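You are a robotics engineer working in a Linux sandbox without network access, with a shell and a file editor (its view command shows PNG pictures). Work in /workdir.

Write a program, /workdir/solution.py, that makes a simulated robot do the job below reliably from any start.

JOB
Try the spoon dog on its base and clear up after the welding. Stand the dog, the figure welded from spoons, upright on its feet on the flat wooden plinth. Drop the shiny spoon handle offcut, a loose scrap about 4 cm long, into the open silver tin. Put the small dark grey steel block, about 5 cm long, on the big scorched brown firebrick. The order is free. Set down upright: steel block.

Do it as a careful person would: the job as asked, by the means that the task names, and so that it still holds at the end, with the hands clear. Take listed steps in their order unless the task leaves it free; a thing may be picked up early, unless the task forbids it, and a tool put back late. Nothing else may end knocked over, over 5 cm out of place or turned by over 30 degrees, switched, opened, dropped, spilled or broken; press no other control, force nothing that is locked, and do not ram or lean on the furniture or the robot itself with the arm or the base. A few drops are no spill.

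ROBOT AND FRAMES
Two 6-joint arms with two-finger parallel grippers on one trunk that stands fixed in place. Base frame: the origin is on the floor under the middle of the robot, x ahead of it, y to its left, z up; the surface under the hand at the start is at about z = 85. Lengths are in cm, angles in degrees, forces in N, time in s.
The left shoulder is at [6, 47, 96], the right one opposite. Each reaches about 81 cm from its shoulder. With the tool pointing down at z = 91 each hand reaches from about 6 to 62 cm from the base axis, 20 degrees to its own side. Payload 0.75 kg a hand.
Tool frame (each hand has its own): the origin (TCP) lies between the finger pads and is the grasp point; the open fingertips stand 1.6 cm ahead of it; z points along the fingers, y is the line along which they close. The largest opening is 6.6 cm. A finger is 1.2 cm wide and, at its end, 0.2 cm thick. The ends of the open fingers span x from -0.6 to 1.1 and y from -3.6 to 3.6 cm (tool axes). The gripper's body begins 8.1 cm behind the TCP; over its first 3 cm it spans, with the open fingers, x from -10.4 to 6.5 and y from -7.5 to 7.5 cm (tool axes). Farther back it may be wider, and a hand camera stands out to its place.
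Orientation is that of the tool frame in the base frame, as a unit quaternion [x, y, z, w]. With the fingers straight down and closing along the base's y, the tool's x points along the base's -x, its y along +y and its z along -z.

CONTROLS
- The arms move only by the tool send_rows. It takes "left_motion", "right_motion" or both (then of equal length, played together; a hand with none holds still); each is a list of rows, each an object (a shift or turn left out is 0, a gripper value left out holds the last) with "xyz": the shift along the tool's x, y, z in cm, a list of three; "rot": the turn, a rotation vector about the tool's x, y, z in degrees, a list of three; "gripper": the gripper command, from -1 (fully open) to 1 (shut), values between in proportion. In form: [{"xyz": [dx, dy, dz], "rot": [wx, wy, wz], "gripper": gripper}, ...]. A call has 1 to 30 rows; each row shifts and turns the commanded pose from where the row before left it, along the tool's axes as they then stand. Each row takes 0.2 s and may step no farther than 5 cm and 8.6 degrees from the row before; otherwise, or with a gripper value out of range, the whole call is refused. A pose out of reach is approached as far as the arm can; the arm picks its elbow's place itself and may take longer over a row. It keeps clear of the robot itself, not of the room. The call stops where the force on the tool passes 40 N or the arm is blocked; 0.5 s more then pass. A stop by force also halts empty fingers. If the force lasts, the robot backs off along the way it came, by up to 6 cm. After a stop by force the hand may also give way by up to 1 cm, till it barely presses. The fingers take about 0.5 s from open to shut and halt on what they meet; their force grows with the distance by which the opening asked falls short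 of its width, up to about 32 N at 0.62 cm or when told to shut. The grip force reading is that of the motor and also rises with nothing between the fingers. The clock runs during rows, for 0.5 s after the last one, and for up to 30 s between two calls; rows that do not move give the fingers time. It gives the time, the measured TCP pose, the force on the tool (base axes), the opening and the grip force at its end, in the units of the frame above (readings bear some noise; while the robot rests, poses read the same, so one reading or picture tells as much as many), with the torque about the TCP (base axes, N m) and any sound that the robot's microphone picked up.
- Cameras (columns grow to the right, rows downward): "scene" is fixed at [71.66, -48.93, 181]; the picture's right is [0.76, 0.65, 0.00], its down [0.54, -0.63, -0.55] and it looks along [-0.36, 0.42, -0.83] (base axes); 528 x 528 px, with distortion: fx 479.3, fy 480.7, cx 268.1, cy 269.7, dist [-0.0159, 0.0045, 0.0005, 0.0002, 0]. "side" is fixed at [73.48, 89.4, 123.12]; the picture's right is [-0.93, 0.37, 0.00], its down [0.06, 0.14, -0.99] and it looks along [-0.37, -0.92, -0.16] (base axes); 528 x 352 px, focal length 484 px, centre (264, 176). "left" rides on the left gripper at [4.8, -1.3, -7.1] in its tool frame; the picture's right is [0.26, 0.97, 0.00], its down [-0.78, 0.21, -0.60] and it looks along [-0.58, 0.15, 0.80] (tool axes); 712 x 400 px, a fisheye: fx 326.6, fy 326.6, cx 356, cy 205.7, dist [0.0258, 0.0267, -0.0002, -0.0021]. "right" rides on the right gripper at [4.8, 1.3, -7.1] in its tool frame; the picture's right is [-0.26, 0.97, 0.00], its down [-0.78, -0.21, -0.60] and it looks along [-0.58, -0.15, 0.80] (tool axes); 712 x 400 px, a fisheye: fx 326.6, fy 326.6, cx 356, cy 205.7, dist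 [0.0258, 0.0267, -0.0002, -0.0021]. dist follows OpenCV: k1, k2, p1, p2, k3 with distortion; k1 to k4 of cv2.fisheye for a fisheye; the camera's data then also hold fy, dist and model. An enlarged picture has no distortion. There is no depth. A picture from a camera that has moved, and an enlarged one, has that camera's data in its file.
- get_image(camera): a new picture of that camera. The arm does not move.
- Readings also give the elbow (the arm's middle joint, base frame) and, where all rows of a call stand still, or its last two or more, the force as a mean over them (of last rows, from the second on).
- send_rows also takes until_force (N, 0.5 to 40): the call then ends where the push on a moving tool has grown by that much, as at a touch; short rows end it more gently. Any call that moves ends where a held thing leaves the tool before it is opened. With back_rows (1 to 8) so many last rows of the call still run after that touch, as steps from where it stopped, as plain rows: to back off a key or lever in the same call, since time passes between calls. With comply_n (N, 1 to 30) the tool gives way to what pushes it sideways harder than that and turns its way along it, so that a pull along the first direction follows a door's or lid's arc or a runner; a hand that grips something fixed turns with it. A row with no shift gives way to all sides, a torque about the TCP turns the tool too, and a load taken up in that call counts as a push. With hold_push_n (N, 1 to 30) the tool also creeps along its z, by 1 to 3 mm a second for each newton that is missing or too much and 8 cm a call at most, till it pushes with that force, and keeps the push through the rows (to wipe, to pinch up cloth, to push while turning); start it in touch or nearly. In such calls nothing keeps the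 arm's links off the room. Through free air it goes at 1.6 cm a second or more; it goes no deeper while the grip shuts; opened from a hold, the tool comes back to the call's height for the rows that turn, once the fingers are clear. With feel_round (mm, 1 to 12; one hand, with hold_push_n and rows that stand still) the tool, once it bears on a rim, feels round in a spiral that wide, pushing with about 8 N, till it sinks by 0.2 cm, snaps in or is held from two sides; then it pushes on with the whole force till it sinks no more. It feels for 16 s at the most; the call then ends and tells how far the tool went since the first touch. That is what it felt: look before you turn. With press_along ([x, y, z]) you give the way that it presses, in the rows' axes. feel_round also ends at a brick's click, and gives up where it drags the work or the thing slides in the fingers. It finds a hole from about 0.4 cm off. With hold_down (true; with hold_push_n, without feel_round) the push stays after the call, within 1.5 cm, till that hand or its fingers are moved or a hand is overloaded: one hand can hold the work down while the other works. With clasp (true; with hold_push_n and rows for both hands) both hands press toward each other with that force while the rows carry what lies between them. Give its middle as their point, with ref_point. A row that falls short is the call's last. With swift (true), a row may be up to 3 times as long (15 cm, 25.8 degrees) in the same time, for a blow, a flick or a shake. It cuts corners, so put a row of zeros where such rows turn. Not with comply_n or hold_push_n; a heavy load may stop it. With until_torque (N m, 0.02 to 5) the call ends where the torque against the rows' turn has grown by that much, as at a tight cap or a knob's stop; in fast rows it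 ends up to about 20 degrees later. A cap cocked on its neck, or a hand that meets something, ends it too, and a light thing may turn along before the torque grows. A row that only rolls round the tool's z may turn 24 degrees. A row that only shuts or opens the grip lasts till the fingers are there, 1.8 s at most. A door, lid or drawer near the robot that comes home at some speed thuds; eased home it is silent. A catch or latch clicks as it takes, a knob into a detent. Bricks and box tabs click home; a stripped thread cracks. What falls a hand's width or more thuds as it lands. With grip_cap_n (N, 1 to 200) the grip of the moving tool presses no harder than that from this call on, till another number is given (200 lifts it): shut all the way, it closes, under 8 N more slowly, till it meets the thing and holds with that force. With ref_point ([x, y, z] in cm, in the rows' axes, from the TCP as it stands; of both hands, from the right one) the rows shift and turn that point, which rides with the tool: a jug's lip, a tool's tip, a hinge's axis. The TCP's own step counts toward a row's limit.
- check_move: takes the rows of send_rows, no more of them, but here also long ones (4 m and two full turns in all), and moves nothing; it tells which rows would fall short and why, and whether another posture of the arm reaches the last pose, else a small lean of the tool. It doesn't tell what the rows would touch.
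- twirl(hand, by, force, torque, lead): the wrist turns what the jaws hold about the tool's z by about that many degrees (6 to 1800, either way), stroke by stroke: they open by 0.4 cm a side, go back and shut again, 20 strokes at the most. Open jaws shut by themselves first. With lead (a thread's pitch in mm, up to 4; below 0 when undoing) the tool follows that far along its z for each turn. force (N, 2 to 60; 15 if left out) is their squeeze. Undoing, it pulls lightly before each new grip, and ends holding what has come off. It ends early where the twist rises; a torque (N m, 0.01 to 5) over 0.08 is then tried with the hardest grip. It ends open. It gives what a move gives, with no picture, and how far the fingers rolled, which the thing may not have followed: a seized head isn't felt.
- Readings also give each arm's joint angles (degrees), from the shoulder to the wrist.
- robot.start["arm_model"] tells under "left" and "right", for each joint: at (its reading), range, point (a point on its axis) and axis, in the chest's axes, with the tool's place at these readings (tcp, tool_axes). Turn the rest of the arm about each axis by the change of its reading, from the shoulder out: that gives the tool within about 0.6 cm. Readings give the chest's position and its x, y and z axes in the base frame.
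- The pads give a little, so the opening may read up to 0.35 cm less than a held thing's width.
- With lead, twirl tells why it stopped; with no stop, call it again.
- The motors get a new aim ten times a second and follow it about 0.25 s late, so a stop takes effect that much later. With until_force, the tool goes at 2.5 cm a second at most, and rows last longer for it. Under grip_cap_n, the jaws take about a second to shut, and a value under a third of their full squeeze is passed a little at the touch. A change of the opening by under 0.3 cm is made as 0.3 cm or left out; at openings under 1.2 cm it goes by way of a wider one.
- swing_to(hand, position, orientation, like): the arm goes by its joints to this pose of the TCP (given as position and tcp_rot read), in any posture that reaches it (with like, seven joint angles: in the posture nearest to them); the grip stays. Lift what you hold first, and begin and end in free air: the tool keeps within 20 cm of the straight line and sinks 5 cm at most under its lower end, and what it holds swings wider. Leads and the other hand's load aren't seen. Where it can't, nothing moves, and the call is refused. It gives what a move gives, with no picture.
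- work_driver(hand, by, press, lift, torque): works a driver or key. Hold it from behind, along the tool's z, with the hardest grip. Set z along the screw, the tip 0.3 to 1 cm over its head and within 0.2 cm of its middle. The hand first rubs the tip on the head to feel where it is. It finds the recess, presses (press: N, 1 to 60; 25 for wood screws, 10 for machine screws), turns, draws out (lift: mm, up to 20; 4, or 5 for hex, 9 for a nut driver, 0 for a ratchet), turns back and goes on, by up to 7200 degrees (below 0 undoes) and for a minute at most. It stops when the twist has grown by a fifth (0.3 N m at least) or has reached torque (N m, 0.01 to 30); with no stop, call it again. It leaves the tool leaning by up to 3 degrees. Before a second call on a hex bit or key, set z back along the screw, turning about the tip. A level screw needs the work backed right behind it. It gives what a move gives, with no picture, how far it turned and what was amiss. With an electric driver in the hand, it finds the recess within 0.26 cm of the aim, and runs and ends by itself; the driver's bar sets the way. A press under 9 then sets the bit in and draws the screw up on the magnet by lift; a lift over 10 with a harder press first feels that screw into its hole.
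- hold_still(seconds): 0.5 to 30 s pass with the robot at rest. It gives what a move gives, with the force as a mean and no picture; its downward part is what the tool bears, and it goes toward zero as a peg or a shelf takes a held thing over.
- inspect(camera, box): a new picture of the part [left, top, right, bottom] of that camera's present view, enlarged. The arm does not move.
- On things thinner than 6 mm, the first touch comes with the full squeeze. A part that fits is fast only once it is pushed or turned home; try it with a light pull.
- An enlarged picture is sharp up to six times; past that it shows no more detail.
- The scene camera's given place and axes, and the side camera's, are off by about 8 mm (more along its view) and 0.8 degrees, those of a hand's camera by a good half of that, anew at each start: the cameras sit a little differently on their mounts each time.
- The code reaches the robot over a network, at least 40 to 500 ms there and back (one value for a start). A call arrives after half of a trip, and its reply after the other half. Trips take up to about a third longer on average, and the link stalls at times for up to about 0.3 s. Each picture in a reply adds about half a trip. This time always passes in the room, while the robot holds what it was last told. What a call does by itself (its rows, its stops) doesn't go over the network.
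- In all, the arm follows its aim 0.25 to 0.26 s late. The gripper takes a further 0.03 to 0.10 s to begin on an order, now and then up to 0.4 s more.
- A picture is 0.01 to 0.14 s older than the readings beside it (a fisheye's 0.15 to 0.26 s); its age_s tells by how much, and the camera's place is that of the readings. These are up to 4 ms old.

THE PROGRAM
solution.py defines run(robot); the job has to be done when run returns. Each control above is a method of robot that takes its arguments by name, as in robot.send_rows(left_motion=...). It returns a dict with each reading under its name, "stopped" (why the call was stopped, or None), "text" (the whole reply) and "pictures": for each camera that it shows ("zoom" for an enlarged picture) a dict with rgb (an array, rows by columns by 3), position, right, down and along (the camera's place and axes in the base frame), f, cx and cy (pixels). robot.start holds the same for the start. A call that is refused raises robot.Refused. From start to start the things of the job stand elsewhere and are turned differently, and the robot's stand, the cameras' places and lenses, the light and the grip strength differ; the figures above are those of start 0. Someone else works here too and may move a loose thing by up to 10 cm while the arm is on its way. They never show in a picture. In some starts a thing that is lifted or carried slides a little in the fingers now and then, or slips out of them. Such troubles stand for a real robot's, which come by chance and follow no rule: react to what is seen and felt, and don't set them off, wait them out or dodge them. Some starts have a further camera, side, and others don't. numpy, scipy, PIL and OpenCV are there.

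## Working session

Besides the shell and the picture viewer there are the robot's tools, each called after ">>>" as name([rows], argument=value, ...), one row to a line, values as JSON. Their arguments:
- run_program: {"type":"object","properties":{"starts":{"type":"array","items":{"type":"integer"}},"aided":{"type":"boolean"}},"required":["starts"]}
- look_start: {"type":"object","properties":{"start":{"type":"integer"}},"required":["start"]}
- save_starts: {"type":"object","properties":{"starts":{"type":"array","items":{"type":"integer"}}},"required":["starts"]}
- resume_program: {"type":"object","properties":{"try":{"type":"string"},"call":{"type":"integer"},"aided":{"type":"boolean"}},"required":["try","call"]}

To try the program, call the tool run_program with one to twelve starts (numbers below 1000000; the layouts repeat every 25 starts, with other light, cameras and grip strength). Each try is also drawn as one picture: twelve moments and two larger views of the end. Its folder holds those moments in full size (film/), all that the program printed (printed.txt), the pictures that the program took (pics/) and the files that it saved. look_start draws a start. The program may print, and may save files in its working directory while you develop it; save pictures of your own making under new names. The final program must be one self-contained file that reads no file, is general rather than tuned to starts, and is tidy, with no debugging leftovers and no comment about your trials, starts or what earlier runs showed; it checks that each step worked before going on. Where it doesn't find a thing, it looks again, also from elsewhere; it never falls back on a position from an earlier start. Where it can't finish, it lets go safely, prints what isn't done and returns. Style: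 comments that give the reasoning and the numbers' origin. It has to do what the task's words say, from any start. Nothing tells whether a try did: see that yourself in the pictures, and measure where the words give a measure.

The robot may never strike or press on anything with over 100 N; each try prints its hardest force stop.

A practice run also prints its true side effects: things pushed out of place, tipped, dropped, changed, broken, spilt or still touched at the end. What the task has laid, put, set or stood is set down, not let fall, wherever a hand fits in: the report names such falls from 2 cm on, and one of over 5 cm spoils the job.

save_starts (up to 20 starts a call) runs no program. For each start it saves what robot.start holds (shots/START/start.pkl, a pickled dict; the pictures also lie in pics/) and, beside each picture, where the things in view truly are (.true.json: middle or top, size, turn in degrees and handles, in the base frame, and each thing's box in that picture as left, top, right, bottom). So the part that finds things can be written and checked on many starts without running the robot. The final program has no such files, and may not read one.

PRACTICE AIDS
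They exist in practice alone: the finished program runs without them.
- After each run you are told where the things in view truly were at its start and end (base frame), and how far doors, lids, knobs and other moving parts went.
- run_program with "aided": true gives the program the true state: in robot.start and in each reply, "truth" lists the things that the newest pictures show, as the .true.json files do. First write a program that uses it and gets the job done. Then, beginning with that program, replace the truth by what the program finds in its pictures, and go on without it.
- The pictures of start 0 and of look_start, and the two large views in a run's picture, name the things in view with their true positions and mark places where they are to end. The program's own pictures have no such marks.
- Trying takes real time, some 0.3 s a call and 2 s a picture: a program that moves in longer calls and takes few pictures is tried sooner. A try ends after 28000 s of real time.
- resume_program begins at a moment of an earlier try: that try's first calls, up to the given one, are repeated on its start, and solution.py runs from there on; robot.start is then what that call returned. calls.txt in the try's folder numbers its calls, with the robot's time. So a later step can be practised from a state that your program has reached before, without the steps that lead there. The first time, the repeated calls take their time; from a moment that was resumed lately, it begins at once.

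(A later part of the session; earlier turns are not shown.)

>>> run_program(starts=[104,105,110,112,113,115,116,118,119,120,122,123], aided=true)

```text
start 104: the program ran to its end; ended at 188 s after 96 calls; force stops 0; side effects: none; picture: runs/026_start104/film.png
truly, at the start (base frame, cm): spoon dog middle [43.6, 12.8, 96.2], turned -152.0 degrees; wooden plinth middle [38.0, -7.9, 88.2], turned -176.0 degrees; spoon handle offcut middle [30.4, 34.5, 87.5], turned -112.0 degrees; quench tin middle [71.6, 14.7, 90.7], turned 132.0 degrees; steel block middle [27.5, 18.1, 88.2], turned -8.0 degrees; scorched firebrick middle [41.9, 31.8, 88.5], turned -90.0 degrees; lamp arm middle [51.0, -55.4, 120.1], turned to 0.0 degrees (shut 0.0, open 35.0); earth clamp lever middle [26.3, 45.0, 89.8], turned to -1.0 degrees (shut 0.0, open 22.0); earth clamp middle [26.3, 44.6, 86.2], turned -90.0 degrees; bent spoon leg middle [37.6, 54.5, 91.1], turned -110.0 degrees; lamp head middle [23.8, -41.7, 149.3], turned to 0.0 degrees (shut 0.0, open 60.0); bent spoon leg middle [32.9, 61.7, 91.1], turned -80.0 degrees; lamp button middle [48.6, -56.2, 86.6], slid to -0.0 (shut 0.0, open 0.4); pliers middle [49.8, 51.1, 85.8], turned 90.0 degrees; welding plate middle [38.8, 9.7, 86.0], turned -90.0 degrees; broken firebrick middle [59.9, 46.0, 86.5], turned -90.0 degrees
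truly, at the end (base frame, cm): spoon dog middle [38.6, -5.9, 98.7], turned -156.0 degrees; wooden plinth middle [38.0, -7.9, 88.2], turned -177.0 degrees; spoon handle offcut middle [70.7, 17.3, 85.9], turned -170.0 degrees; quench tin middle [71.7, 14.6, 90.7], turned 132.0 degrees; steel block middle [43.9, 32.5, 91.1], turned 29.0 degrees; scorched firebrick middle [41.9, 31.8, 88.5], turned -90.0 degrees; earth clamp lever middle [26.3, 45.0, 89.8], turned to -1.0 degrees (shut 0.0, open 22.0); earth clamp middle [26.3, 44.6, 86.2], turned -90.0 degrees; bent spoon leg middle [37.6, 54.5, 91.1], turned -110.0 degrees; lamp arm middle [51.0, -55.4, 120.1], turned to 0.0 degrees (shut 0.0, open 35.0); bent spoon leg middle [32.9, 61.7, 91.1], turned -80.0 degrees; lamp head middle [23.8, -41.7, 149.3], turned to 0.0 degrees (shut 0.0, open 60.0); lamp button middle [48.6, -56.2, 86.6], slid to -0.0 (shut 0.0, open 0.4); pliers middle [49.8, 51.1, 85.8], turned 90.0 degrees
truly, parts that move: lamp arm turns from 0 (shut) to 35 (open) degrees: 0 at the start, 0 to 0 on the way, 0 at the end; earth clamp lever turns from 0 (shut) to 22 (open) degrees: -1 at the start, -1 to -1 on the way, -1 at the end; lamp head turns from 0 (shut) to 60 (open) degrees: 0 at the start, 0 to 0 on the way, 0 at the end; lamp button slides from 0 (shut) to 4 (open) mm: -0 at the start, -0 to -0 on the way, -0 at the end; top bench drawer slides from 0 (shut) to 380 (open) mm: 0 at the start, 0 to 0 on the way, 0 at the end; tape hook slides from 0 (shut) to 70 (open) mm: -0 at the start, -0 to -0 on the way, -0 at the end
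spoon dog to the plinth: done
steel block to the firebrick: done
offcut to the tin: done

start 105: the program ran to its end; ended at 217 s after 96 calls; force stops 0; side effects: none; picture: runs/026_start105/film.png
truly, at the start (base frame, cm): spoon dog middle [43.6, 2.8, 96.2], turned -152.0 degrees; wooden plinth middle [39.5, -17.6, 88.2], turned 0.0 degrees; spoon handle offcut middle [30.4, 24.5, 87.5], turned -112.0 degrees; quench tin middle [69.3, 9.8, 90.7], turned -21.0 degrees; steel block middle [26.7, 6.3, 88.2], turned -174.0 degrees; scorched firebrick middle [41.9, 21.8, 88.5], turned -90.0 degrees; lamp arm middle [51.0, -65.4, 120.1], turned to 0.0 degrees (shut 0.0, open 35.0); earth clamp lever middle [26.3, 35.0, 89.8], turned to -1.0 degrees (shut 0.0, open 22.0); earth clamp middle [26.3, 34.6, 86.2], turned -90.0 degrees; bent spoon leg middle [37.6, 44.5, 91.1], turned -110.0 degrees; welding plate middle [38.8, -0.3, 86.0], turned -90.0 degrees; bent spoon leg middle [32.9, 51.7, 91.1], turned -80.0 degrees; pliers middle [49.8, 41.1, 85.8], turned 90.0 degrees
truly, at the end (base frame, cm): spoon dog middle [40.0, -15.8, 98.7], turned -168.0 degrees; wooden plinth middle [39.5, -17.6, 88.2], turned 0.0 degrees; spoon handle offcut middle [67.2, 7.4, 85.9], turned 154.0 degrees; quench tin middle [69.3, 9.8, 90.7], turned -21.0 degrees; steel block middle [43.9, 22.5, 91.1], turned -151.0 degrees; scorched firebrick middle [41.9, 21.8, 88.5], turned -90.0 degrees; earth clamp lever middle [26.3, 35.0, 89.8], turned to -1.0 degrees (shut 0.0, open 22.0); bent spoon leg middle [37.6, 44.5, 91.1], turned -110.0 degrees; earth clamp middle [26.3, 34.6, 86.2], turned -90.0 degrees; lamp arm middle [51.0, -65.4, 120.1], turned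 to 0.0 degrees (shut 0.0, open 35.0); pliers middle [49.8, 41.1, 85.8], turned 90.0 degrees; lamp button middle [48.6, -66.2, 86.6], slid to -0.0 (shut 0.0, open 0.4)
truly, parts that move: lamp arm turns from 0 (shut) to 35 (open) degrees: 0 at the start, 0 to 0 on the way, 0 at the end; earth clamp lever turns from 0 (shut) to 22 (open) degrees: -1 at the start, -1 to -1 on the way, -1 at the end; spoon handle turns from 0 (shut) to 90 (open) degrees: 0 at the start, 0 to 0 on the way, 0 at the end; lamp button slides from 0 (shut) to 4 (open) mm: -0 at the start, -0 to -0 on the way, -0 at the end; top bench drawer slides from 0 (shut) to 380 (open) mm: 0 at the start, 0 to 0 on the way, 0 at the end; lamp head turns from 0 (shut) to 60 (open) degrees: 0 at the start, 0 to 0 on the way, 0 at the end
spoon dog to the plinth: done
steel block to the firebrick: done
offcut to the tin: done

start 110: the program ran to its end; ended at 200 s after 98 calls; force stops 0; side effects: none; picture: runs/026_start110/film.png
truly, at the start (base frame, cm): spoon dog middle [43.6, 17.8, 96.2], turned -152.0 degrees; wooden plinth middle [38.5, -7.3, 88.2], turned -177.0 degrees; spoon handle offcut middle [30.4, 39.5, 87.5], turned -112.0 degrees; quench tin middle [74.1, 16.9, 90.7], turned 49.0 degrees; steel block middle [25.1, 24.5, 88.2], turned 163.0 degrees; scorched firebrick middle [41.9, 36.8, 88.5], turned -90.0 degrees; lamp arm middle [51.0, -50.4, 120.1], turned to 0.0 degrees (shut 0.0, open 35.0); earth clamp lever middle [26.3, 50.0, 89.8], turned to -1.0 degrees (shut 0.0, open 22.0); welding plate middle [38.8, 14.7, 86.0], turned -90.0 degrees; lamp button middle [48.6, -51.2, 86.6], slid to -0.0 (shut 0.0, open 0.4); earth clamp middle [26.3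, 49.6, 86.2], turned -90.0 degrees; bent spoon leg middle [37.6, 59.5, 91.1], turned -110.0 degrees; bent spoon leg middle [32.9, 66.7, 91.1], turned -80.0 degrees; pliers middle [49.8, 56.1, 85.8], turned 90.0 degrees
truly, at the end (base frame, cm): spoon dog middle [39.3, -7.4, 98.7], turned -178.0 degrees; wooden plinth middle [38.5, -7.3, 88.2], turned -177.0 degrees; spoon handle offcut middle [76.3, 16.7, 85.9], turned -131.0 degrees; quench tin middle [74.1, 16.9, 90.7], turned 49.0 degrees; steel block middle [44.0, 37.2, 91.1], turned -166.0 degrees; scorched firebrick middle [41.9, 36.8, 88.5], turned -90.0 degrees; earth clamp lever middle [26.3, 50.0, 89.8], turned to -1.0 degrees (shut 0.0, open 22.0); earth clamp middle [26.3, 49.6, 86.2], turned -90.0 degrees; lamp arm middle [51.0, -50.4, 120.1], turned to 0.0 degrees (shut 0.0, open 35.0); bent spoon leg middle [37.6, 59.5, 91.1], turned -110.0 degrees; bent spoon leg middle [32.9, 66.7, 91.1], turned -80.0 degrees; lamp button middle [48.6, -51.2, 86.6], slid to -0.0 (shut 0.0, open 0.4); pliers middle [49.8, 56.1, 85.8], turned 90.0 degrees; welding plate middle [38.8, 14.7, 86.0], turned -90.0 degrees
truly, parts that move: lamp arm turns from 0 (shut) to 35 (open) degrees: 0 at the start, 0 to 0 on the way, 0 at the end; earth clamp lever turns from 0 (shut) to 22 (open) degrees: -1 at the start, -1 to -1 on the way, -1 at the end; lamp button slides from 0 (shut) to 4 (open) mm: -0 at the start, -0 to -0 on the way, -0 at the end; lamp head turns from 0 (shut) to 60 (open) degrees: 0 at the start, 0 to 0 on the way, 0 at the end; tape hook slides from 0 (shut) to 70 (open) mm: -0 at the start, -0 to -0 on the way, -0 at the end
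spoon dog to the plinth: done
steel block to the firebrick: done
offcut to the tin: done

start 112: the program ran to its end; ended at 290 s after 132 calls; force stops 0; side effects: steel block tipped; steel block is still touched; steel block was dropped, not set down; steel block was let fall 5 cm into its place; picture: runs/026_start112/film.png
truly, at the start (base frame, cm): spoon dog middle [43.6, -12.2, 96.2], turned -152.0 degrees; wooden plinth middle [38.5, -37.5, 88.2], turned 9.0 degrees; spoon handle offcut middle [30.4, 9.5, 87.5], turned -112.0 degrees; quench tin middle [71.5, -19.4, 90.7], turned 23.0 degrees; steel block middle [26.5, -7.6, 88.2], turned 2.0 degrees; scorched firebrick middle [41.9, 6.8, 88.5], turned -90.0 degrees; bent spoon leg middle [32.9, 36.7, 91.1], turned -80.0 degrees; welding plate middle [38.8, -15.3, 86.0], turned -90.0 degrees; teaspoon middle [31.5, 51.0, 85.4], turned -90.0 degrees; teaspoon middle [39.9, 48.5, 85.4], turned -93.0 degrees; bent spoon leg middle [37.6, 29.5, 91.1], turned -110.0 degrees; teaspoon middle [44.6, 48.0, 85.4], turned -86.0 degrees; spoon handle middle [34.1, 62.5, 85.4], turned to 0.0 degrees (shut 0.0, open 90.0); spoon handle middle [39.2, 61.5, 85.4], turned to 0.0 degrees (shut 0.0, open 90.0); spoon handle middle [44.8, 61.5, 85.4], turned to 0.0 degrees (shut 0.0, open 90.0); earth clamp lever middle [26.3, 20.0, 89.8], turned to -1.0 degrees (shut 0.0, open 22.0)
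truly, at the end (base frame, cm): spoon dog middle [39.7, -37.4, 98.7], turned -167.0 degrees; wooden plinth middle [38.5, -37.5, 88.2], turned 9.0 degrees; quench tin middle [71.5, -19.4, 90.7], turned 23.0 degrees; steel block middle [15.0, -7.1, 84.3], turned -25.0 degrees; scorched firebrick middle [41.9, 6.8, 88.5], turned -90.0 degrees; bent spoon leg middle [32.9, 36.7, 91.1], turned -80.0 degrees; teaspoon middle [31.5, 51.0, 85.4], turned -90.0 degrees; teaspoon middle [39.9, 48.5, 85.4], turned -93.0 degrees; spoon handle middle [34.1, 62.5, 85.4], turned to 0.0 degrees (shut 0.0, open 90.0); bent spoon leg middle [37.6, 29.5, 91.1], turned -110.0 degrees; spoon handle middle [39.2, 61.5, 85.4], turned to 0.0 degrees (shut 0.0, open 90.0); teaspoon middle [44.6, 48.0, 85.4], turned -86.0 degrees; earth clamp lever middle [26.3, 20.0, 89.8], turned to -1.0 degrees (shut 0.0, open 22.0); spoon handle middle [44.8, 61.5, 85.4], turned to 0.0 degrees (shut 0.0, open 90.0); earth clamp middle [26.3, 19.6, 86.2], turned -90.0 degrees; tablespoon middle [34.0, 73.4, 85.5], turned -89.0 degrees
truly, parts that move: spoon handle turns from 0 (shut) to 90 (open) degrees: 0 at the start, 0 to 0 on the way, 0 at the end; spoon handle turns from 0 (shut) to 90 (open) degrees: 0 at the start, 0 to 0 on the way, 0 at the end; spoon handle turns from 0 (shut) to 90 (open) degrees: 0 at the start, 0 to 0 on the way, 0 at the end; earth clamp lever turns from 0 (shut) to 22 (open) degrees: -1 at the start, -1.1 to -1 on the way, -1 at the end; lamp head turns from 0 (shut) to 60 (open) degrees: 0 at the start, 0 to 0 on the way, 0 at the end; lamp arm turns from 0 (shut) to 35 (open) degrees: 0 at the start, 0 to 0 on the way, 0 at the end; spoon handle turns from 0 (shut)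 to 90 (open) degrees: 0 at the start, 0 to 0 on the way, 0 at the end
the steel block is not where it should be
the steel block is not where it should be
no hand can take the steel block to the firebrick
no hand can take the steel block to the firebrick
spoon dog to the plinth: done
steel block to the firebrick: NOT done
offcut to the tin: done

start 113: the program ran to its end; ended at 236 s after 105 calls; force stops 0; side effects: none; picture: runs/026_start113/film.png
truly, at the start (base frame, cm): spoon dog middle [43.6, -12.2, 96.2], turned -152.0 degrees; wooden plinth middle [36.6, -36.8, 88.2], turned 18.0 degrees; spoon handle offcut middle [30.4, 9.5, 87.5], turned -112.0 degrees; quench tin middle [70.1, -13.3, 90.7], turned -136.0 degrees; steel block middle [26.5, -14.3, 88.2], turned -42.0 degrees; scorched firebrick middle [41.9, 6.8, 88.5], turned -90.0 degrees; bent spoon leg middle [32.9, 36.7, 91.1], turned -80.0 degrees; teaspoon middle [31.5, 51.0, 85.4], turned -90.0 degrees; teaspoon middle [39.9, 48.5, 85.4], turned -93.0 degrees; welding plate middle [38.8, -15.3, 86.0], turned -90.0 degrees; bent spoon leg middle [37.6, 29.5, 91.1], turned -110.0 degrees; teaspoon middle [44.6, 48.0, 85.4], turned -86.0 degrees; spoon handle middle [34.1, 62.5, 85.4], turned to 0.0 degrees (shut 0.0, open 90.0); spoon handle middle [39.2, 61.5, 85.4], turned to 0.0 degrees (shut 0.0, open 90.0); spoon handle middle [44.8, 61.5, 85.4], turned to 0.0 degrees (shut 0.0, open 90.0); earth clamp lever middle [26.3, 20.0, 89.8], turned to -1.0 degrees (shut 0.0, open 22.0)
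truly, at the end (base frame, cm): spoon dog middle [37.2, -36.5, 98.7], turned -163.0 degrees; wooden plinth middle [36.6, -36.8, 88.2], turned 18.0 degrees; spoon handle offcut middle [69.1, -15.0, 85.9], turned -111.0 degrees; quench tin middle [70.1, -13.3, 90.7], turned -136.0 degrees; steel block middle [39.1, 2.1, 91.1], turned -88.0 degrees; scorched firebrick middle [36.9, 1.5, 88.5], turned -90.0 degrees; bent spoon leg middle [32.9, 36.7, 91.1], turned -80.0 degrees; teaspoon middle [31.5, 51.0, 85.4], turned -90.0 degrees; teaspoon middle [39.9, 48.5, 85.4], turned -93.0 degrees; bent spoon leg middle [37.6, 29.5, 91.1], turned -110.0 degrees; spoon handle middle [34.1, 62.5, 85.4], turned to 0.0 degrees (shut 0.0, open 90.0); teaspoon middle [44.6, 48.0, 85.4], turned -86.0 degrees; spoon handle middle [39.2, 61.5, 85.4], turned to 0.0 degrees (shut 0.0, open 90.0); earth clamp lever middle [26.3, 20.0, 89.8], turned to -1.0 degrees (shut 0.0, open 22.0); spoon handle middle [44.8, 61.5, 85.4], turned to 0.0 degrees (shut 0.0, open 90.0); earth clamp middle [26.3, 19.5, 86.2], turned -90.0 degrees
truly, parts that move: spoon handle turns from 0 (shut) to 90 (open) degrees: 0 at the start, 0 to 0 on the way, 0 at the end; spoon handle turns from 0 (shut) to 90 (open) degrees: 0 at the start, 0 to 0 on the way, 0 at the end; spoon handle turns from 0 (shut) to 90 (open) degrees: 0 at the start, 0 to 0 on the way, 0 at the end; earth clamp lever turns from 0 (shut) to 22 (open) degrees: -1 at the start, -1 to -1 on the way, -1 at the end; lamp head turns from 0 (shut) to 60 (open) degrees: 0 at the start, 0 to 0 on the way, 0 at the end; lamp arm turns from 0 (shut) to 35 (open) degrees: 0 at the start, 0 to 0 on the way, 0 at the end; spoon handle turns from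 0 (shut) to 90 (open) degrees: 0 at the start, 0 to 0 on the way, 0 at the end
the firebrick is not where it was
spoon dog to the plinth: done
steel block to the firebrick: done
offcut to the tin: done

start 115: the program ran to its end; ended at 175 s after 93 calls; force stops 0; side effects: none; picture: runs/026_start115/film.png
truly, at the start (base frame, cm): spoon dog middle [43.6, 7.8, 96.2], turned -152.0 degrees; wooden plinth middle [35.7, -16.0, 88.2], turned -165.0 degrees; spoon handle offcut middle [30.4, 29.5, 87.5], turned -112.0 degrees; quench tin middle [65.3, 8.4, 90.7], turned 113.0 degrees; steel block middle [25.6, 10.2, 88.2], turned 31.0 degrees; scorched firebrick middle [41.9, 26.8, 88.5], turned -90.0 degrees; lamp arm middle [51.0, -60.4, 120.1], turned to 0.0 degrees (shut 0.0, open 35.0); earth clamp lever middle [26.3, 40.0, 89.8], turned to -1.0 degrees (shut 0.0, open 22.0); earth clamp middle [26.3, 39.6, 86.2], turned -90.0 degrees; bent spoon leg middle [37.6, 49.5, 91.1], turned -110.0 degrees; lamp button middle [48.6, -61.2, 86.6], slid to -0.0 (shut 0.0, open 0.4); bent spoon leg middle [32.9, 56.7, 91.1], turned -80.0 degrees; welding plate middle [38.8, 4.7, 86.0], turned -90.0 degrees; pliers middle [49.8, 46.1, 85.8], turned 90.0 degrees; broken firebrick middle [59.9, 41.0, 86.5], turned -90.0 degrees
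truly, at the end (base frame, cm): spoon dog middle [36.5, -15.6, 98.7], turned -169.0 degrees; wooden plinth middle [35.7, -16.0, 88.2], turned -165.0 degrees; spoon handle offcut middle [66.9, 6.5, 85.9], turned 174.0 degrees; quench tin middle [65.3, 8.3, 90.7], turned 113.0 degrees; steel block middle [43.9, 27.2, 91.1], turned 91.0 degrees; scorched firebrick middle [41.9, 26.8, 88.5], turned -90.0 degrees; earth clamp lever middle [26.3, 40.0, 89.8], turned to -1.0 degrees (shut 0.0, open 22.0); bent spoon leg middle [32.9, 56.7, 91.1], turned -80.0 degrees; bent spoon leg middle [37.6, 49.5, 91.1], turned -110.0 degrees; earth clamp middle [26.3, 39.6, 86.2], turned -90.0 degrees; lamp arm middle [51.0, -60.4, 120.1], turned to 0.0 degrees (shut 0.0, open 35.0); pliers middle [49.8, 46.1, 85.8], turned 90.0 degrees; lamp button middle [48.6, -61.2, 86.6], slid to -0.0 (shut 0.0, open 0.4)
truly, parts that move: lamp arm turns from 0 (shut) to 35 (open) degrees: 0 at the start, 0 to 0 on the way, 0 at the end; earth clamp lever turns from 0 (shut) to 22 (open) degrees: -1 at the start, -1 to -1 on the way, -1 at the end; lamp button slides from 0 (shut) to 4 (open) mm: -0 at the start, -0 to -0 on the way, -0 at the end; lamp head turns from 0 (shut) to 60 (open) degrees: 0 at the start, 0 to 0 on the way, 0 at the end; top bench drawer slides from 0 (shut) to 380 (open) mm: 0 at the start, 0 to 0 on the way, 0 at the end; tape hook slides from 0 (shut) to 70 (open) mm: -0 at the start, -0 to -0 on the way, -0 at the end
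spoon dog to the plinth: done
steel block to the firebrick: done
offcut to the tin: done

start 116: the program ran to its end; ended at 250 s after 120 calls; force stops 0; side effects: none; picture: runs/026_start116/film.png
truly, at the start (base frame, cm): spoon dog middle [43.6, -12.2, 96.2], turned -152.0 degrees; wooden plinth middle [37.6, -32.2, 88.2], turned 6.0 degrees; spoon handle offcut middle [30.4, 9.5, 87.5], turned -112.0 degrees; quench tin middle [73.2, -21.7, 90.7], turned -67.0 degrees; steel block middle [25.3, -11.4, 88.2], turned -53.0 degrees; scorched firebrick middle [41.9, 6.8, 88.5], turned -90.0 degrees; bent spoon leg middle [32.9, 36.7, 91.1], turned -80.0 degrees; teaspoon middle [31.5, 51.0, 85.4], turned -90.0 degrees; teaspoon middle [39.9, 48.5, 85.4], turned -93.0 degrees; bent spoon leg middle [37.6, 29.5, 91.1], turned -110.0 degrees; welding plate middle [38.8, -15.3, 86.0], turned -90.0 degrees; teaspoon middle [44.6, 48.0, 85.4], turned -86.0 degrees; spoon handle middle [34.1, 62.5, 85.4], turned to 0.0 degrees (shut 0.0, open 90.0); spoon handle middle [39.2, 61.5, 85.4], turned to 0.0 degrees (shut 0.0, open 90.0); spoon handle middle [44.8, 61.5, 85.4], turned to 0.0 degrees (shut 0.0, open 90.0); earth clamp lever middle [26.3, 20.0, 89.8], turned to -1.0 degrees (shut 0.0, open 22.0)
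truly, at the end (base frame, cm): spoon dog middle [38.5, -31.2, 98.7], turned -174.0 degrees; wooden plinth middle [37.6, -32.2, 88.2], turned 6.0 degrees; quench tin middle [73.2, -21.7, 90.7], turned -67.0 degrees; steel block middle [43.7, 7.6, 91.1], turned -46.0 degrees; scorched firebrick middle [41.9, 6.8, 88.5], turned -90.0 degrees; bent spoon leg middle [32.9, 36.7, 91.1], turned -80.0 degrees; teaspoon middle [31.5, 51.0, 85.4], turned -90.0 degrees; teaspoon middle [39.9, 48.5, 85.4], turned -93.0 degrees; spoon handle middle [34.1, 62.5, 85.4], turned to 0.0 degrees (shut 0.0, open 90.0); bent spoon leg middle [37.6, 29.5, 91.1], turned -110.0 degrees; teaspoon middle [44.6, 48.0, 85.4], turned -86.0 degrees; spoon handle middle [39.2, 61.5, 85.4], turned to 0.0 degrees (shut 0.0, open 90.0); earth clamp lever middle [26.3, 20.0, 89.8], turned to -1.0 degrees (shut 0.0, open 22.0); spoon handle middle [44.8, 61.5, 85.4], turned to 0.0 degrees (shut 0.0, open 90.0); earth clamp middle [26.3, 19.6, 86.2], turned -90.0 degrees; torch trigger middle [54.6, 49.7, 86.4], slid to -0.0 (shut 0.0, open 0.5)
truly, parts that move: spoon handle turns from 0 (shut) to 90 (open) degrees: 0 at the start, 0 to 0 on the way, 0 at the end; spoon handle turns from 0 (shut) to 90 (open) degrees: 0 at the start, 0 to 0 on the way, 0 at the end; spoon handle turns from 0 (shut) to 90 (open) degrees: 0 at the start, 0 to 0 on the way, 0 at the end; earth clamp lever turns from 0 (shut) to 22 (open) degrees: -1 at the start, -1.1 to -1 on the way, -1 at the end; lamp head turns from 0 (shut) to 60 (open) degrees: 0 at the start, 0 to 0 on the way, 0 at the end; lamp arm turns from 0 (shut) to 35 (open) degrees: 0 at the start, 0 to 0 on the way, 0 at the end; spoon handle turns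 from 0 (shut) to 90 (open) degrees: 0 at the start, 0 to 0 on the way, 0 at the end; torch trigger slides from 0 (shut) to 5 (open) mm: -0 at the start, -0 to -0 on the way, -0 at the end
the steel block is not where it was
the steel block is not where it was
spoon dog to the plinth: done
steel block to the firebrick: done
offcut to the tin: done

start 118: the program ran to its end; ended at 195 s after 100 calls; force stops 0; side effects: none; picture: runs/026_start118/film.png
truly, at the start (base frame, cm): spoon dog middle [43.6, 12.8, 96.2], turned -152.0 degrees; wooden plinth middle [35.5, -8.8, 88.2], turned -172.0 degrees; spoon handle offcut middle [30.4, 34.5, 87.5], turned -112.0 degrees; quench tin middle [66.5, 8.5, 90.7], turned 170.0 degrees; steel block middle [25.7, 14.1, 88.2], turned -101.0 degrees; scorched firebrick middle [41.9, 31.8, 88.5], turned -90.0 degrees; lamp arm middle [51.0, -55.4, 120.1], turned to 0.0 degrees (shut 0.0, open 35.0); earth clamp lever middle [26.3, 45.0, 89.8], turned to -1.0 degrees (shut 0.0, open 22.0); earth clamp middle [26.3, 44.6, 86.2], turned -90.0 degrees; bent spoon leg middle [37.6, 54.5, 91.1], turned -110.0 degrees; lamp button middle [48.6, -56.2, 86.6], slid to -0.0 (shut 0.0, open 0.4); bent spoon leg middle [32.9, 61.7, 91.1], turned -80.0 degrees; pliers middle [49.8, 51.1, 85.8], turned 90.0 degrees; welding plate middle [38.8, 9.7, 86.0], turned -90.0 degrees; broken firebrick middle [59.9, 46.0, 86.5], turned -90.0 degrees
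truly, at the end (base frame, cm): spoon dog middle [36.6, -8.7, 98.7], turned -173.0 degrees; wooden plinth middle [35.5, -8.8, 88.2], turned -172.0 degrees; spoon handle offcut middle [70.1, 7.7, 85.9], turned -122.0 degrees; quench tin middle [66.5, 8.5, 90.7], turned 170.0 degrees; steel block middle [44.1, 32.6, 91.1], turned -91.0 degrees; scorched firebrick middle [41.9, 31.8, 88.5], turned -90.0 degrees; earth clamp lever middle [26.3, 45.0, 89.8], turned to -1.0 degrees (shut 0.0, open 22.0); earth clamp middle [26.3, 44.6, 86.2], turned -90.0 degrees; lamp arm middle [51.0, -55.4, 120.1], turned to 0.0 degrees (shut 0.0, open 35.0); bent spoon leg middle [37.6, 54.5, 91.1], turned -110.0 degrees; lamp button middle [48.6, -56.2, 86.6], slid to -0.0 (shut 0.0, open 0.4); pliers middle [49.8, 51.1, 85.8], turned 90.0 degrees
truly, parts that move: lamp arm turns from 0 (shut) to 35 (open) degrees: 0 at the start, 0 to 0 on the way, 0 at the end; earth clamp lever turns from 0 (shut) to 22 (open) degrees: -1 at the start, -1.1 to -1 on the way, -1 at the end; lamp button slides from 0 (shut) to 4 (open) mm: -0 at the start, -0 to -0 on the way, -0 at the end; top bench drawer slides from 0 (shut) to 380 (open) mm: 0 at the start, 0 to 0 on the way, 0 at the end; lamp head turns from 0 (shut) to 60 (open) degrees: 0 at the start, 0 to 0 on the way, 0 at the end; tape hook slides from 0 (shut) to 70 (open) mm: -0 at the start, -0 to -0 on the way, -0 at the end
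spoon dog to the plinth: done
steel block to the firebrick: done
offcut to the tin: done

start 119: the program ran to its end; ended at 520 s after 264 calls; force stops 0; side effects: none; picture: runs/026_start119/film.png
truly, at the start (base frame, cm): spoon dog middle [43.6, -12.2, 96.2], turned -152.0 degrees; wooden plinth middle [34.4, -31.5, 88.2], turned -175.0 degrees; spoon handle offcut middle [30.4, 9.5, 87.5], turned -112.0 degrees; quench tin middle [72.9, -20.3, 90.7], turned -173.0 degrees; steel block middle [26.8, -11.7, 88.2], turned 175.0 degrees; scorched firebrick middle [41.9, 6.8, 88.5], turned -90.0 degrees; bent spoon leg middle [32.9, 36.7, 91.1], turned -80.0 degrees; teaspoon middle [31.5, 51.0, 85.4], turned -90.0 degrees; teaspoon middle [39.9, 48.5, 85.4], turned -93.0 degrees; welding plate middle [38.8, -15.3, 86.0], turned -90.0 degrees; bent spoon leg middle [37.6, 29.5, 91.1], turned -110.0 degrees; teaspoon middle [44.6, 48.0, 85.4], turned -86.0 degrees; spoon handle middle [34.1, 62.5, 85.4], turned to 0.0 degrees (shut 0.0, open 90.0); spoon handle middle [39.2, 61.5, 85.4], turned to 0.0 degrees (shut 0.0, open 90.0); spoon handle middle [44.8, 61.5, 85.4], turned to 0.0 degrees (shut 0.0, open 90.0); earth clamp lever middle [26.3, 20.0, 89.8], turned to -1.0 degrees (shut 0.0, open 22.0)
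truly, at the end (base frame, cm): spoon dog middle [35.5, -31.1, 98.7], turned -175.0 degrees; wooden plinth middle [34.4, -31.5, 88.2], turned -175.0 degrees; spoon handle offcut middle [74.4, -21.6, 85.9], turned -179.0 degrees; quench tin middle [72.9, -20.3, 90.7], turned -173.0 degrees; steel block middle [43.7, 7.4, 91.1], turned 179.0 degrees; scorched firebrick middle [41.9, 6.8, 88.5], turned -90.0 degrees; bent spoon leg middle [32.9, 36.7, 91.1], turned -80.0 degrees; teaspoon middle [31.5, 51.0, 85.4], turned -90.0 degrees; teaspoon middle [39.9, 48.5, 85.4], turned -93.0 degrees; bent spoon leg middle [37.6, 29.5, 91.1], turned -110.0 degrees; spoon handle middle [34.1, 62.5, 85.4], turned to 0.0 degrees (shut 0.0, open 90.0); earth clamp lever middle [26.3, 20.0, 89.8], turned to -1.0 degrees (shut 0.0, open 22.0); teaspoon middle [44.6, 48.0, 85.4], turned -86.0 degrees; spoon handle middle [39.2, 61.5, 85.4], turned to 0.0 degrees (shut 0.0, open 90.0); earth clamp middle [26.3, 19.6, 86.2], turned -90.0 degrees; spoon handle middle [44.8, 61.5, 85.4], turned to 0.0 degrees (shut 0.0, open 90.0)
truly, parts that move: spoon handle turns from 0 (shut) to 90 (open) degrees: 0 at the start, 0 to 0 on the way, 0 at the end; spoon handle turns from 0 (shut) to 90 (open) degrees: 0 at the start, 0 to 0 on the way, 0 at the end; spoon handle turns from 0 (shut) to 90 (open) degrees: 0 at the start, 0 to 0 on the way, 0 at the end; earth clamp lever turns from 0 (shut) to 22 (open) degrees: -1 at the start, -1 to -1 on the way, -1 at the end; lamp head turns from 0 (shut) to 60 (open) degrees: 0 at the start, 0 to 0 on the way, 0 at the end; lamp arm turns from 0 (shut) to 35 (open) degrees: 0 at the start, 0 to 0 on the way, 0 at the end; spoon handle turns from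 0 (shut) to 90 (open) degrees: 0 at the start, 0 to 0 on the way, 0 at the end
the steel block is not where it should be
the steel block is not where it should be
the steel block is not where it should be
the steel block is not where it should be
the steel block is not where it should be
the steel block is not where it should be
spoon dog to the plinth: done
steel block to the firebrick: done
offcut to the tin: done

start 120: the program ran to its end; ended at 210 s after 109 calls; force stops 0; side effects: none; picture: runs/026_start120/film.png
truly, at the start (base frame, cm): spoon dog middle [43.6, 7.8, 96.2], turned -152.0 degrees; wooden plinth middle [39.9, -17.9, 88.2], turned -173.0 degrees; spoon handle offcut middle [30.4, 29.5, 87.5], turned -112.0 degrees; quench tin middle [67.2, 8.8, 90.7], turned 103.0 degrees; steel block middle [28.0, 17.0, 88.2], turned -90.0 degrees; scorched firebrick middle [41.9, 26.8, 88.5], turned -90.0 degrees; lamp arm middle [51.0, -60.4, 120.1], turned to 0.0 degrees (shut 0.0, open 35.0); earth clamp lever middle [26.3, 40.0, 89.8], turned to -1.0 degrees (shut 0.0, open 22.0); lamp head middle [23.8, -46.7, 149.3], turned to 0.0 degrees (shut 0.0, open 60.0); earth clamp middle [26.3, 39.6, 86.2], turned -90.0 degrees; welding plate middle [38.8, 4.7, 86.0], turned -90.0 degrees; lamp button middle [48.6, -61.2, 86.6], slid to -0.0 (shut 0.0, open 0.4); bent spoon leg middle [37.6, 49.5, 91.1], turned -110.0 degrees; bent spoon leg middle [32.9, 56.7, 91.1], turned -80.0 degrees; pliers middle [49.8, 46.1, 85.8], turned 90.0 degrees
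truly, at the end (base frame, cm): spoon dog middle [40.6, -17.8, 98.7], turned -177.0 degrees; wooden plinth middle [39.9, -17.9, 88.2], turned -173.0 degrees; spoon handle offcut middle [65.5, 6.9, 85.9], turned -168.0 degrees; quench tin middle [67.2, 8.8, 90.7], turned 103.0 degrees; steel block middle [44.0, 27.4, 91.1], turned -91.0 degrees; scorched firebrick middle [41.9, 26.7, 88.5], turned -89.0 degrees; earth clamp lever middle [26.3, 40.0, 89.8], turned to -1.0 degrees (shut 0.0, open 22.0); bent spoon leg middle [32.9, 56.7, 91.1], turned -80.0 degrees; bent spoon leg middle [37.6, 49.5, 91.1], turned -110.0 degrees; earth clamp middle [26.3, 39.6, 86.2], turned -90.0 degrees; lamp arm middle [51.0, -60.4, 120.1], turned to 0.0 degrees (shut 0.0, open 35.0); lamp head middle [23.8, -46.7, 149.3], turned to 0.0 degrees (shut 0.0, open 60.0); pliers middle [49.8, 46.1, 85.8], turned 90.0 degrees; lamp button middle [48.6, -61.2, 86.6], slid to -0.0 (shut 0.0, open 0.4)
truly, parts that move: lamp arm turns from 0 (shut) to 35 (open) degrees: 0 at the start, 0 to 0 on the way, 0 at the end; earth clamp lever turns from 0 (shut) to 22 (open) degrees: -1 at the start, -1.1 to -1 on the way, -1 at the end; lamp head turns from 0 (shut) to 60 (open) degrees: 0 at the start, 0 to 0 on the way, 0 at the end; lamp button slides from 0 (shut) to 4 (open) mm: -0 at the start, -0 to -0 on the way, -0 at the end; top bench drawer slides from 0 (shut) to 380 (open) mm: 0 at the start, 0 to 0 on the way, 0 at the end; tape hook slides from 0 (shut) to 70 (open) mm: -0 at the start, -0 to -0 on the way, -0 at the end
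the steel block is not where it was
spoon dog to the plinth: done
steel block to the firebrick: done
offcut to the tin: done

start 122: the program ran to its end; ended at 220 s after 104 calls; force stops 0; side effects: none; picture: runs/026_start122/film.png
truly, at the start (base frame, cm): spoon dog middle [43.6, 17.8, 96.2], turned -152.0 degrees; wooden plinth middle [35.8, -4.7, 88.2], turned -171.0 degrees; spoon handle offcut middle [30.4, 39.5, 87.5], turned -112.0 degrees; quench tin middle [74.3, 22.3, 90.7], turned 10.0 degrees; steel block middle [25.2, 30.7, 88.2], turned 27.0 degrees; scorched firebrick middle [41.9, 36.8, 88.5], turned -90.0 degrees; lamp arm middle [51.0, -50.4, 120.1], turned to 0.0 degrees (shut 0.0, open 35.0); earth clamp lever middle [26.3, 50.0, 89.8], turned to -1.0 degrees (shut 0.0, open 22.0); earth clamp middle [26.3, 49.6, 86.2], turned -90.0 degrees; bent spoon leg middle [37.6, 59.5, 91.1], turned -110.0 degrees; lamp button middle [48.6, -51.2, 86.6], slid to -0.0 (shut 0.0, open 0.4); bent spoon leg middle [32.9, 66.7, 91.1], turned -80.0 degrees; pliers middle [49.8, 56.1, 85.8], turned 90.0 degrees; broken firebrick middle [59.9, 51.0, 86.5], turned -90.0 degrees; welding plate middle [38.8, 14.7, 86.0], turned -90.0 degrees
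truly, at the end (base frame, cm): spoon dog middle [36.7, -4.2, 98.7], turned -171.0 degrees; wooden plinth middle [35.8, -4.7, 88.2], turned -171.0 degrees; spoon handle offcut middle [75.8, 20.7, 85.9], turned -172.0 degrees; quench tin middle [74.3, 22.3, 90.7], turned 10.0 degrees; steel block middle [43.9, 37.4, 91.1], turned 43.0 degrees; scorched firebrick middle [41.9, 36.8, 88.5], turned -90.0 degrees; earth clamp lever middle [26.3, 50.0, 89.8], turned to -1.0 degrees (shut 0.0, open 22.0); lamp arm middle [51.0, -50.4, 120.1], turned to 0.0 degrees (shut 0.0, open 35.0); earth clamp middle [26.3, 49.6, 86.2], turned -90.0 degrees; bent spoon leg middle [37.6, 59.5, 91.1], turned -110.0 degrees; bent spoon leg middle [32.9, 66.7, 91.1], turned -80.0 degrees; lamp button middle [48.6, -51.2, 86.6], slid to -0.0 (shut 0.0, open 0.4); pliers middle [49.8, 56.1, 85.8], turned 90.0 degrees; broken firebrick middle [59.9, 51.0, 86.5], turned -90.0 degrees; teaspoon middle [39.9, 78.5, 85.4], turned -93.0 degrees
truly, parts that move: lamp arm turns from 0 (shut) to 35 (open) degrees: 0 at the start, 0 to 0 on the way, 0 at the end; earth clamp lever turns from 0 (shut) to 22 (open) degrees: -1 at the start, -1 to -1 on the way, -1 at the end; lamp button slides from 0 (shut) to 4 (open) mm: -0 at the start, -0 to -0 on the way, -0 at the end; lamp head turns from 0 (shut) to 60 (open) degrees: 0 at the start, 0 to 0 on the way, 0 at the end; top bench drawer slides from 0 (shut) to 380 (open) mm: 0 at the start, 0 to 0 on the way, 0 at the end; tape hook slides from 0 (shut) to 70 (open) mm: -0 at the start, -0 to -0 on the way, -0 at the end
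the steel block is not where it was
spoon dog to the plinth: done
steel block to the firebrick: done
offcut to the tin: done

start 123: the program ran to its end; ended at 182 s after 97 calls; force stops 0; side effects: none; picture: runs/026_start123/film.png
truly, at the start (base frame, cm): spoon dog middle [43.6, 7.8, 96.2], turned -152.0 degrees; wooden plinth middle [36.8, -15.6, 88.2], turned 10.0 degrees; spoon handle offcut middle [30.4, 29.5, 87.5], turned -112.0 degrees; quench tin middle [68.0, 6.3, 90.7], turned -155.0 degrees; steel block middle [25.9, 18.0, 88.2], turned -162.0 degrees; scorched firebrick middle [41.9, 26.8, 88.5], turned -90.0 degrees; lamp arm middle [51.0, -60.4, 120.1], turned to 0.0 degrees (shut 0.0, open 35.0); earth clamp lever middle [26.3, 40.0, 89.8], turned to -1.0 degrees (shut 0.0, open 22.0); lamp head middle [23.8, -46.7, 149.3], turned to 0.0 degrees (shut 0.0, open 60.0); welding plate middle [38.8, 4.7, 86.0], turned -90.0 degrees; earth clamp middle [26.3, 39.6, 86.2], turned -90.0 degrees; lamp button middle [48.6, -61.2, 86.6], slid to -0.0 (shut 0.0, open 0.4); bent spoon leg middle [37.6, 49.5, 91.1], turned -110.0 degrees; bent spoon leg middle [32.9, 56.7, 91.1], turned -80.0 degrees; pliers middle [49.8, 46.1, 85.8], turned 90.0 degrees
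truly, at the end (base frame, cm): spoon dog middle [37.4, -15.4, 98.7], turned -171.0 degrees; wooden plinth middle [36.8, -15.6, 88.2], turned 10.0 degrees; spoon handle offcut middle [71.2, 6.1, 85.9], turned -104.0 degrees; quench tin middle [68.0, 6.3, 90.7], turned -155.0 degrees; steel block middle [43.7, 27.5, 91.1], turned -135.0 degrees; scorched firebrick middle [41.9, 26.8, 88.5], turned -90.0 degrees; earth clamp lever middle [26.3, 40.0, 89.8], turned to -1.0 degrees (shut 0.0, open 22.0); bent spoon leg middle [32.9, 56.7, 91.1], turned -80.0 degrees; bent spoon leg middle [37.6, 49.5, 91.1], turned -110.0 degrees; earth clamp middle [26.3, 39.6, 86.2], turned -90.0 degrees; lamp arm middle [51.0, -60.4, 120.1], turned to 0.0 degrees (shut 0.0, open 35.0); lamp head middle [23.8, -46.7, 149.3], turned to 0.0 degrees (shut 0.0, open 60.0); pliers middle [49.8, 46.1, 85.8], turned 90.0 degrees; lamp button middle [48.6, -61.2, 86.6], slid to -0.0 (shut 0.0, open 0.4)
truly, parts that move: lamp arm turns from 0 (shut) to 35 (open) degrees: 0 at the start, 0 to 0 on the way, 0 at the end; earth clamp lever turns from 0 (shut) to 22 (open) degrees: -1 at the start, -1 to -1 on the way, -1 at the end; lamp head turns from 0 (shut) to 60 (open) degrees: 0 at the start, 0 to 0 on the way, 0 at the end; lamp button slides from 0 (shut) to 4 (open) mm: -0 at the start, -0 to -0 on the way, -0 at the end; top bench drawer slides from 0 (shut) to 380 (open) mm: 0 at the start, 0 to 0 on the way, 0 at the end; tape hook slides from 0 (shut) to 70 (open) mm: -0 at the start, -0 to -0 on the way, -0 at the end
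spoon dog to the plinth: done
steel block to the firebrick: done
offcut to the tin: done
```

```bash
cd /workdir && sed 's/  */ /g' runs/026_start112/out.txt | grep -n -E "block|TROUBLE|travel|shut|move|NO FIX|SOUND" | sed -n 1,70p | cut -c1-160
```

```text
6:[8] travel right True [ 26. -26. 113.] (5, 3) left 0.4 gap 6.61
8:[10] travel right True [ 24. -47. 114.] (5, 3) left 0.4 gap 6.61
9:[11] travel left True [ 24. 4. 113.] (5, 3) left 0.7 gap 6.61
11:[12] seek steel block True 0.67 2nd 0.49 [25.55 -8.44 86.99] 91 | true [25.32 -8.45 88.2 ] yaw 91 tilt 0
15:[14] travel left True [ 24. 47. 114.] (5, 3) left 0.5 gap 6.61
16:[16] travel right True [28. 8. 96.] (5, 3) left 0.2 gap 2.32
19:[19] move True left [ 0. 0.15 -0.02] 0.6
21:[22] move True left [ 0.07 -0.04 0.03] 0.1
23:[25] shut gap 0.96 32.8
24:[29] travel right True [ 69. -22. 100.] (5, 1.2) left 0.6 gap 0.96
27:[32] SOUND ['heard: thud'] []
31:[36] PLAN steel block left az180 roll0 tilt15 cost 1.6 last [43. 6.18 92.25]
33:[38] travel right True [ 24. -47. 114.] (5, 3) left 0.1 gap 2.96
34:[40] travel left True [26. -7. 96.] (5, 3) left 0.5 gap 4.99
36:[42] seek steel block True 0.61 2nd 0.25 [25.56 -8.44 86.99] 91 | true [25.32 -8.45 88.2 ] yaw 91 tilt 0
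37:[43] move True left [-0.14 0.03 -0.18] 0.5
38:[45] seek steel block True 0.64 2nd 0.27 [25.56 -8.46 86.98] 91 | true [25.32 -8.45 88.2 ] yaw 91 tilt 0
39:[46] move True left [ 0.07 0.04 -0.14] 0.3
40:[48] seek steel block True 0.56 2nd 0.37 [25.58 -8.47 86.97] 91 | true [25.32 -8.45 88.2 ] yaw 91 tilt 0
41:[49] shut gap 1.94 33.1
43:[50] travel left False [43. 6. 94.] (5, 1.2) left 22.3 gap 0.0
44:[50] TROUBLE the steel block is not where it should be
46:[53] travel left True [ 24. 47. 114.] (5, 3) left 0.3 gap 4.96
47:[59] travel right True [ 22. -12. 113.] (5, 3) left 0.3 gap 2.96
48:[60] seek steel block True 0.51 2nd 0.22 [24.54 -6.42 87. ] 103 | true [24.35 -6.44 88.2 ] yaw 103 tilt 0
49:[60] PLAN steel block left az180 roll0 tilt15 cost 1.6 last [43. 6.18 92.23]
51:[62] travel right True [ 24. -47. 114.] (5, 3) left 0.4 gap 2.96
52:[63] travel left True [24. -5. 96.] (5, 3) left 0.2 gap 4.96
53:[65] seek steel block True 0.52 2nd 0.15 [24.55 -6.44 87. ] 103 | true [24.35 -6.44 88.2 ] yaw 103 tilt 0
54:[66] move True left [-0. 0.07 0. ] 0.2
55:[68] seek steel block True 0.62 2nd 0.14 [24.55 -6.45 86.99] 103 | true [24.35 -6.44 88.2 ] yaw 103 tilt 0
56:[70] move True left [ 0.04 -0.06 -0.01] 0.4
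57:[72] seek steel block True 0.68 2nd 0.25 [24.55 -6.46 86.99] 103 | true [24.35 -6.44 88.2 ] yaw 103 tilt 0
58:[73] shut gap 1.94 32.8
60:[74] travel left False [43. 6. 94.] (5, 1.2) left 22.1 gap 0.0
61:[74] TROUBLE the steel block is not where it should be
63:[77] travel left True [ 24. 47. 114.] (5, 3) left 0.4 gap 4.96
64:[83] travel right True [ 22. -12. 113.] (5, 3) left 0.5 gap 2.96
65:[84] seek steel block False 0.24 2nd 0.2 [32.45 7.77 89.82] 60 | true [13.83 -7.78 84.3 ] yaw 64 tilt 90
66:[85] travel right True [ 24. -47. 114.] (5, 3) left 0.4 gap 2.96
67:[86] travel left True [ 24. 4. 113.] (5, 3) left 0.4 gap 4.96
68:[87] seek steel block False 0.25 2nd 0.17 [28.99 6.58 87. ] 45 | true [13.83 -7.78 84.3 ] yaw 62 tilt 90
69:[88] travel left True [ 24. 47. 114.] (5, 3) left 0.6 gap 4.96
70:[89] travel right True [ 35. -7. 113.] (5, 3) left 0.4 gap 2.96
71:[90] seek steel block False 0.22 2nd 0.21 [31.65 6.46 89.82] 58 | true [13.83 -7.78 84.3 ] yaw 71 tilt 90
72:[91] travel right True [ 26. -26. 113.] (5, 3) left 0.4 gap 2.96
73:[92] seek steel block True 0.66 2nd 0.52 [69.39 31.08 85. ] 110 | true [13.83 -7.78 84.3 ] yaw 62 tilt 90
74:[92] TROUBLE no hand can take the steel block to the firebrick
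77:[94] travel right True [ 37. -8. 100.] (3.5, 2.5) left 0.5 gap 3.57
79:[97] move True left [ 0. -0.02 0.13] 0.3
80:[98] look right (39, 47) NO FIX
82:[101] move True left [-0.03 0.05 -0.01] 0.1
83:[102] look right (39, 47) NO FIX
85:[104] shut gap 0.2 32.4
86:[106] travel right True [ 37. -38. 102.] (5, 1.2) left 0.3 gap 0.2
88:[109] move True left [-0.04 0.02 -0.11] 0.3
94:[119] look right (31, 31) NO FIX
96:[122] travel right True [ 24. -47. 114.] (3.5, 2.5) left 0.2 gap 3.6
98:[127] TROUBLE no hand can take the steel block to the firebrick
```

```bash
cd /workdir && sed 's/  */ /g' runs/026_start119/out.txt | grep -E "block|TROUBLE|shut|SOUND" | sed -n 1,50p | cut -c1-160
```

```text
[14] seek steel block True 0.64 2nd 0.25 [ 28.2 -11.13 87. ] 84 | true [ 28.06 -11.1 88.2 ] yaw -96 tilt 0
[31] shut gap 1.02 29.9
[40] SOUND ['heard: thud'] []
[44] PLAN steel block left az180 roll0 tilt30 cost 2.0 last [45.28 7.89 92.28]
[50] seek steel block True 0.61 2nd 0.33 [ 28.2 -11.15 86.99] 85 | true [ 28.06 -11.1 88.2 ] yaw -96 tilt 0
[53] seek steel block True 0.56 2nd 0.39 [ 28.21 -11.15 86.98] 85 | true [ 28.06 -11.1 88.2 ] yaw -96 tilt 0
[56] TROUBLE the steel block is not where it should be
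[69] seek steel block True 0.65 2nd 0.27 [ 28.23 -11.09 87. ] 85 | true [ 28.06 -11.1 88.2 ] yaw -96 tilt 0
[69] PLAN steel block left az180 roll0 tilt30 cost 2.0 last [45.28 7.92 92.28]
[75] seek steel block True 0.62 2nd 0.3 [ 28.2 -11.14 86.99] 85 | true [ 28.06 -11.1 88.2 ] yaw -96 tilt 0
[78] seek steel block True 0.56 2nd 0.42 [ 28.21 -11.1 86.99] 85 | true [ 28.06 -11.1 88.2 ] yaw -96 tilt 0
[81] TROUBLE the steel block is not where it should be
[94] seek steel block True 0.66 2nd 0.27 [ 28.23 -11.09 87. ] 86 | true [ 28.06 -11.1 88.2 ] yaw -96 tilt 0
[94] PLAN steel block left az180 roll0 tilt30 cost 2.0 last [45.28 7.92 92.28]
[100] seek steel block True 0.62 2nd 0.29 [ 28.2 -11.15 86.99] 85 | true [ 28.06 -11.1 88.2 ] yaw -96 tilt 0
[104] seek steel block True 0.56 2nd 0.3 [ 28.21 -11.13 86.98] 85 | true [ 28.06 -11.1 88.2 ] yaw -96 tilt 0
[107] TROUBLE the steel block is not where it should be
[120] seek steel block True 0.67 2nd 0.26 [ 28.23 -11.1 87. ] 85 | true [ 28.06 -11.1 88.2 ] yaw -96 tilt 0
[120] PLAN steel block left az180 roll0 tilt30 cost 2.0 last [45.28 7.92 92.28]
[126] seek steel block True 0.62 2nd 0.29 [ 28.2 -11.14 86.99] 85 | true [ 28.06 -11.1 88.2 ] yaw -96 tilt 0
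[129] seek steel block True 0.57 2nd 0.38 [ 28.21 -11.15 86.98] 85 | true [ 28.06 -11.1 88.2 ] yaw -96 tilt 0
[132] TROUBLE the steel block is not where it should be
[145] seek steel block True 0.67 2nd 0.27 [ 28.23 -11.09 87. ] 85 | true [ 28.06 -11.1 88.2 ] yaw -96 tilt 0
[145] PLAN steel block left az180 roll0 tilt30 cost 2.0 last [45.28 7.92 92.28]
[151] seek steel block True 0.59 2nd 0.3 [ 28.21 -11.11 87. ] 85 | true [ 28.06 -11.1 88.2 ] yaw -96 tilt 0
[154] seek steel block True 0.57 2nd 0.36 [ 28.21 -11.09 86.99] 85 | true [ 28.06 -11.1 88.2 ] yaw -96 tilt 0
[159] TROUBLE the steel block is not where it should be
[172] seek steel block True 0.66 2nd 0.28 [ 28.23 -11.09 87. ] 85 | true [ 28.06 -11.1 88.2 ] yaw -96 tilt 0
[172] PLAN steel block left az180 roll0 tilt30 cost 2.0 last [45.28 7.92 92.28]
[178] seek steel block True 0.61 2nd 0.31 [ 28.21 -11.14 86.99] 85 | true [ 28.06 -11.1 88.2 ] yaw -96 tilt 0
[181] seek steel block True 0.56 2nd 0.28 [ 28.21 -11.17 86.98] 85 | true [ 28.06 -11.1 88.2 ] yaw -96 tilt 0
[184] TROUBLE the steel block is not where it should be
[197] seek steel block True 0.67 2nd 0.28 [ 28.23 -11.09 87. ] 85 | true [ 28.06 -11.1 88.2 ] yaw -96 tilt 0
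[208] shut gap 0.2 30.1
[232] PLAN steel block left az180 roll0 tilt30 cost 2.0 last [45.29 7.92 92.27]
[237] seek steel block True 0.6 2nd 0.31 [ 28.2 -11.14 87. ] 85 | true [ 28.06 -11.1 88.2 ] yaw -96 tilt 0
[240] seek steel block True 0.57 2nd 0.35 [ 28.21 -11.13 86.99] 85 | true [ 28.06 -11.1 88.2 ] yaw -96 tilt 0
[243] seek steel block True 0.6 2nd 0.3 [ 28.22 -11.12 86.99] 84 | true [ 28.06 -11.1 88.2 ] yaw -96 tilt 0
[244] shut gap 1.94 30.4
[256] seek steel block True 0.49 2nd 0.21 [45.26 7.84 89.88] 88 | true [45.13 7.85 91.1 ] yaw -92 tilt 0
[264] seek steel block True 0.58 2nd 0.33 [45.21 7.9 89.88] 89 | true [45.13 7.85 91.1 ] yaw -92 tilt 0
```

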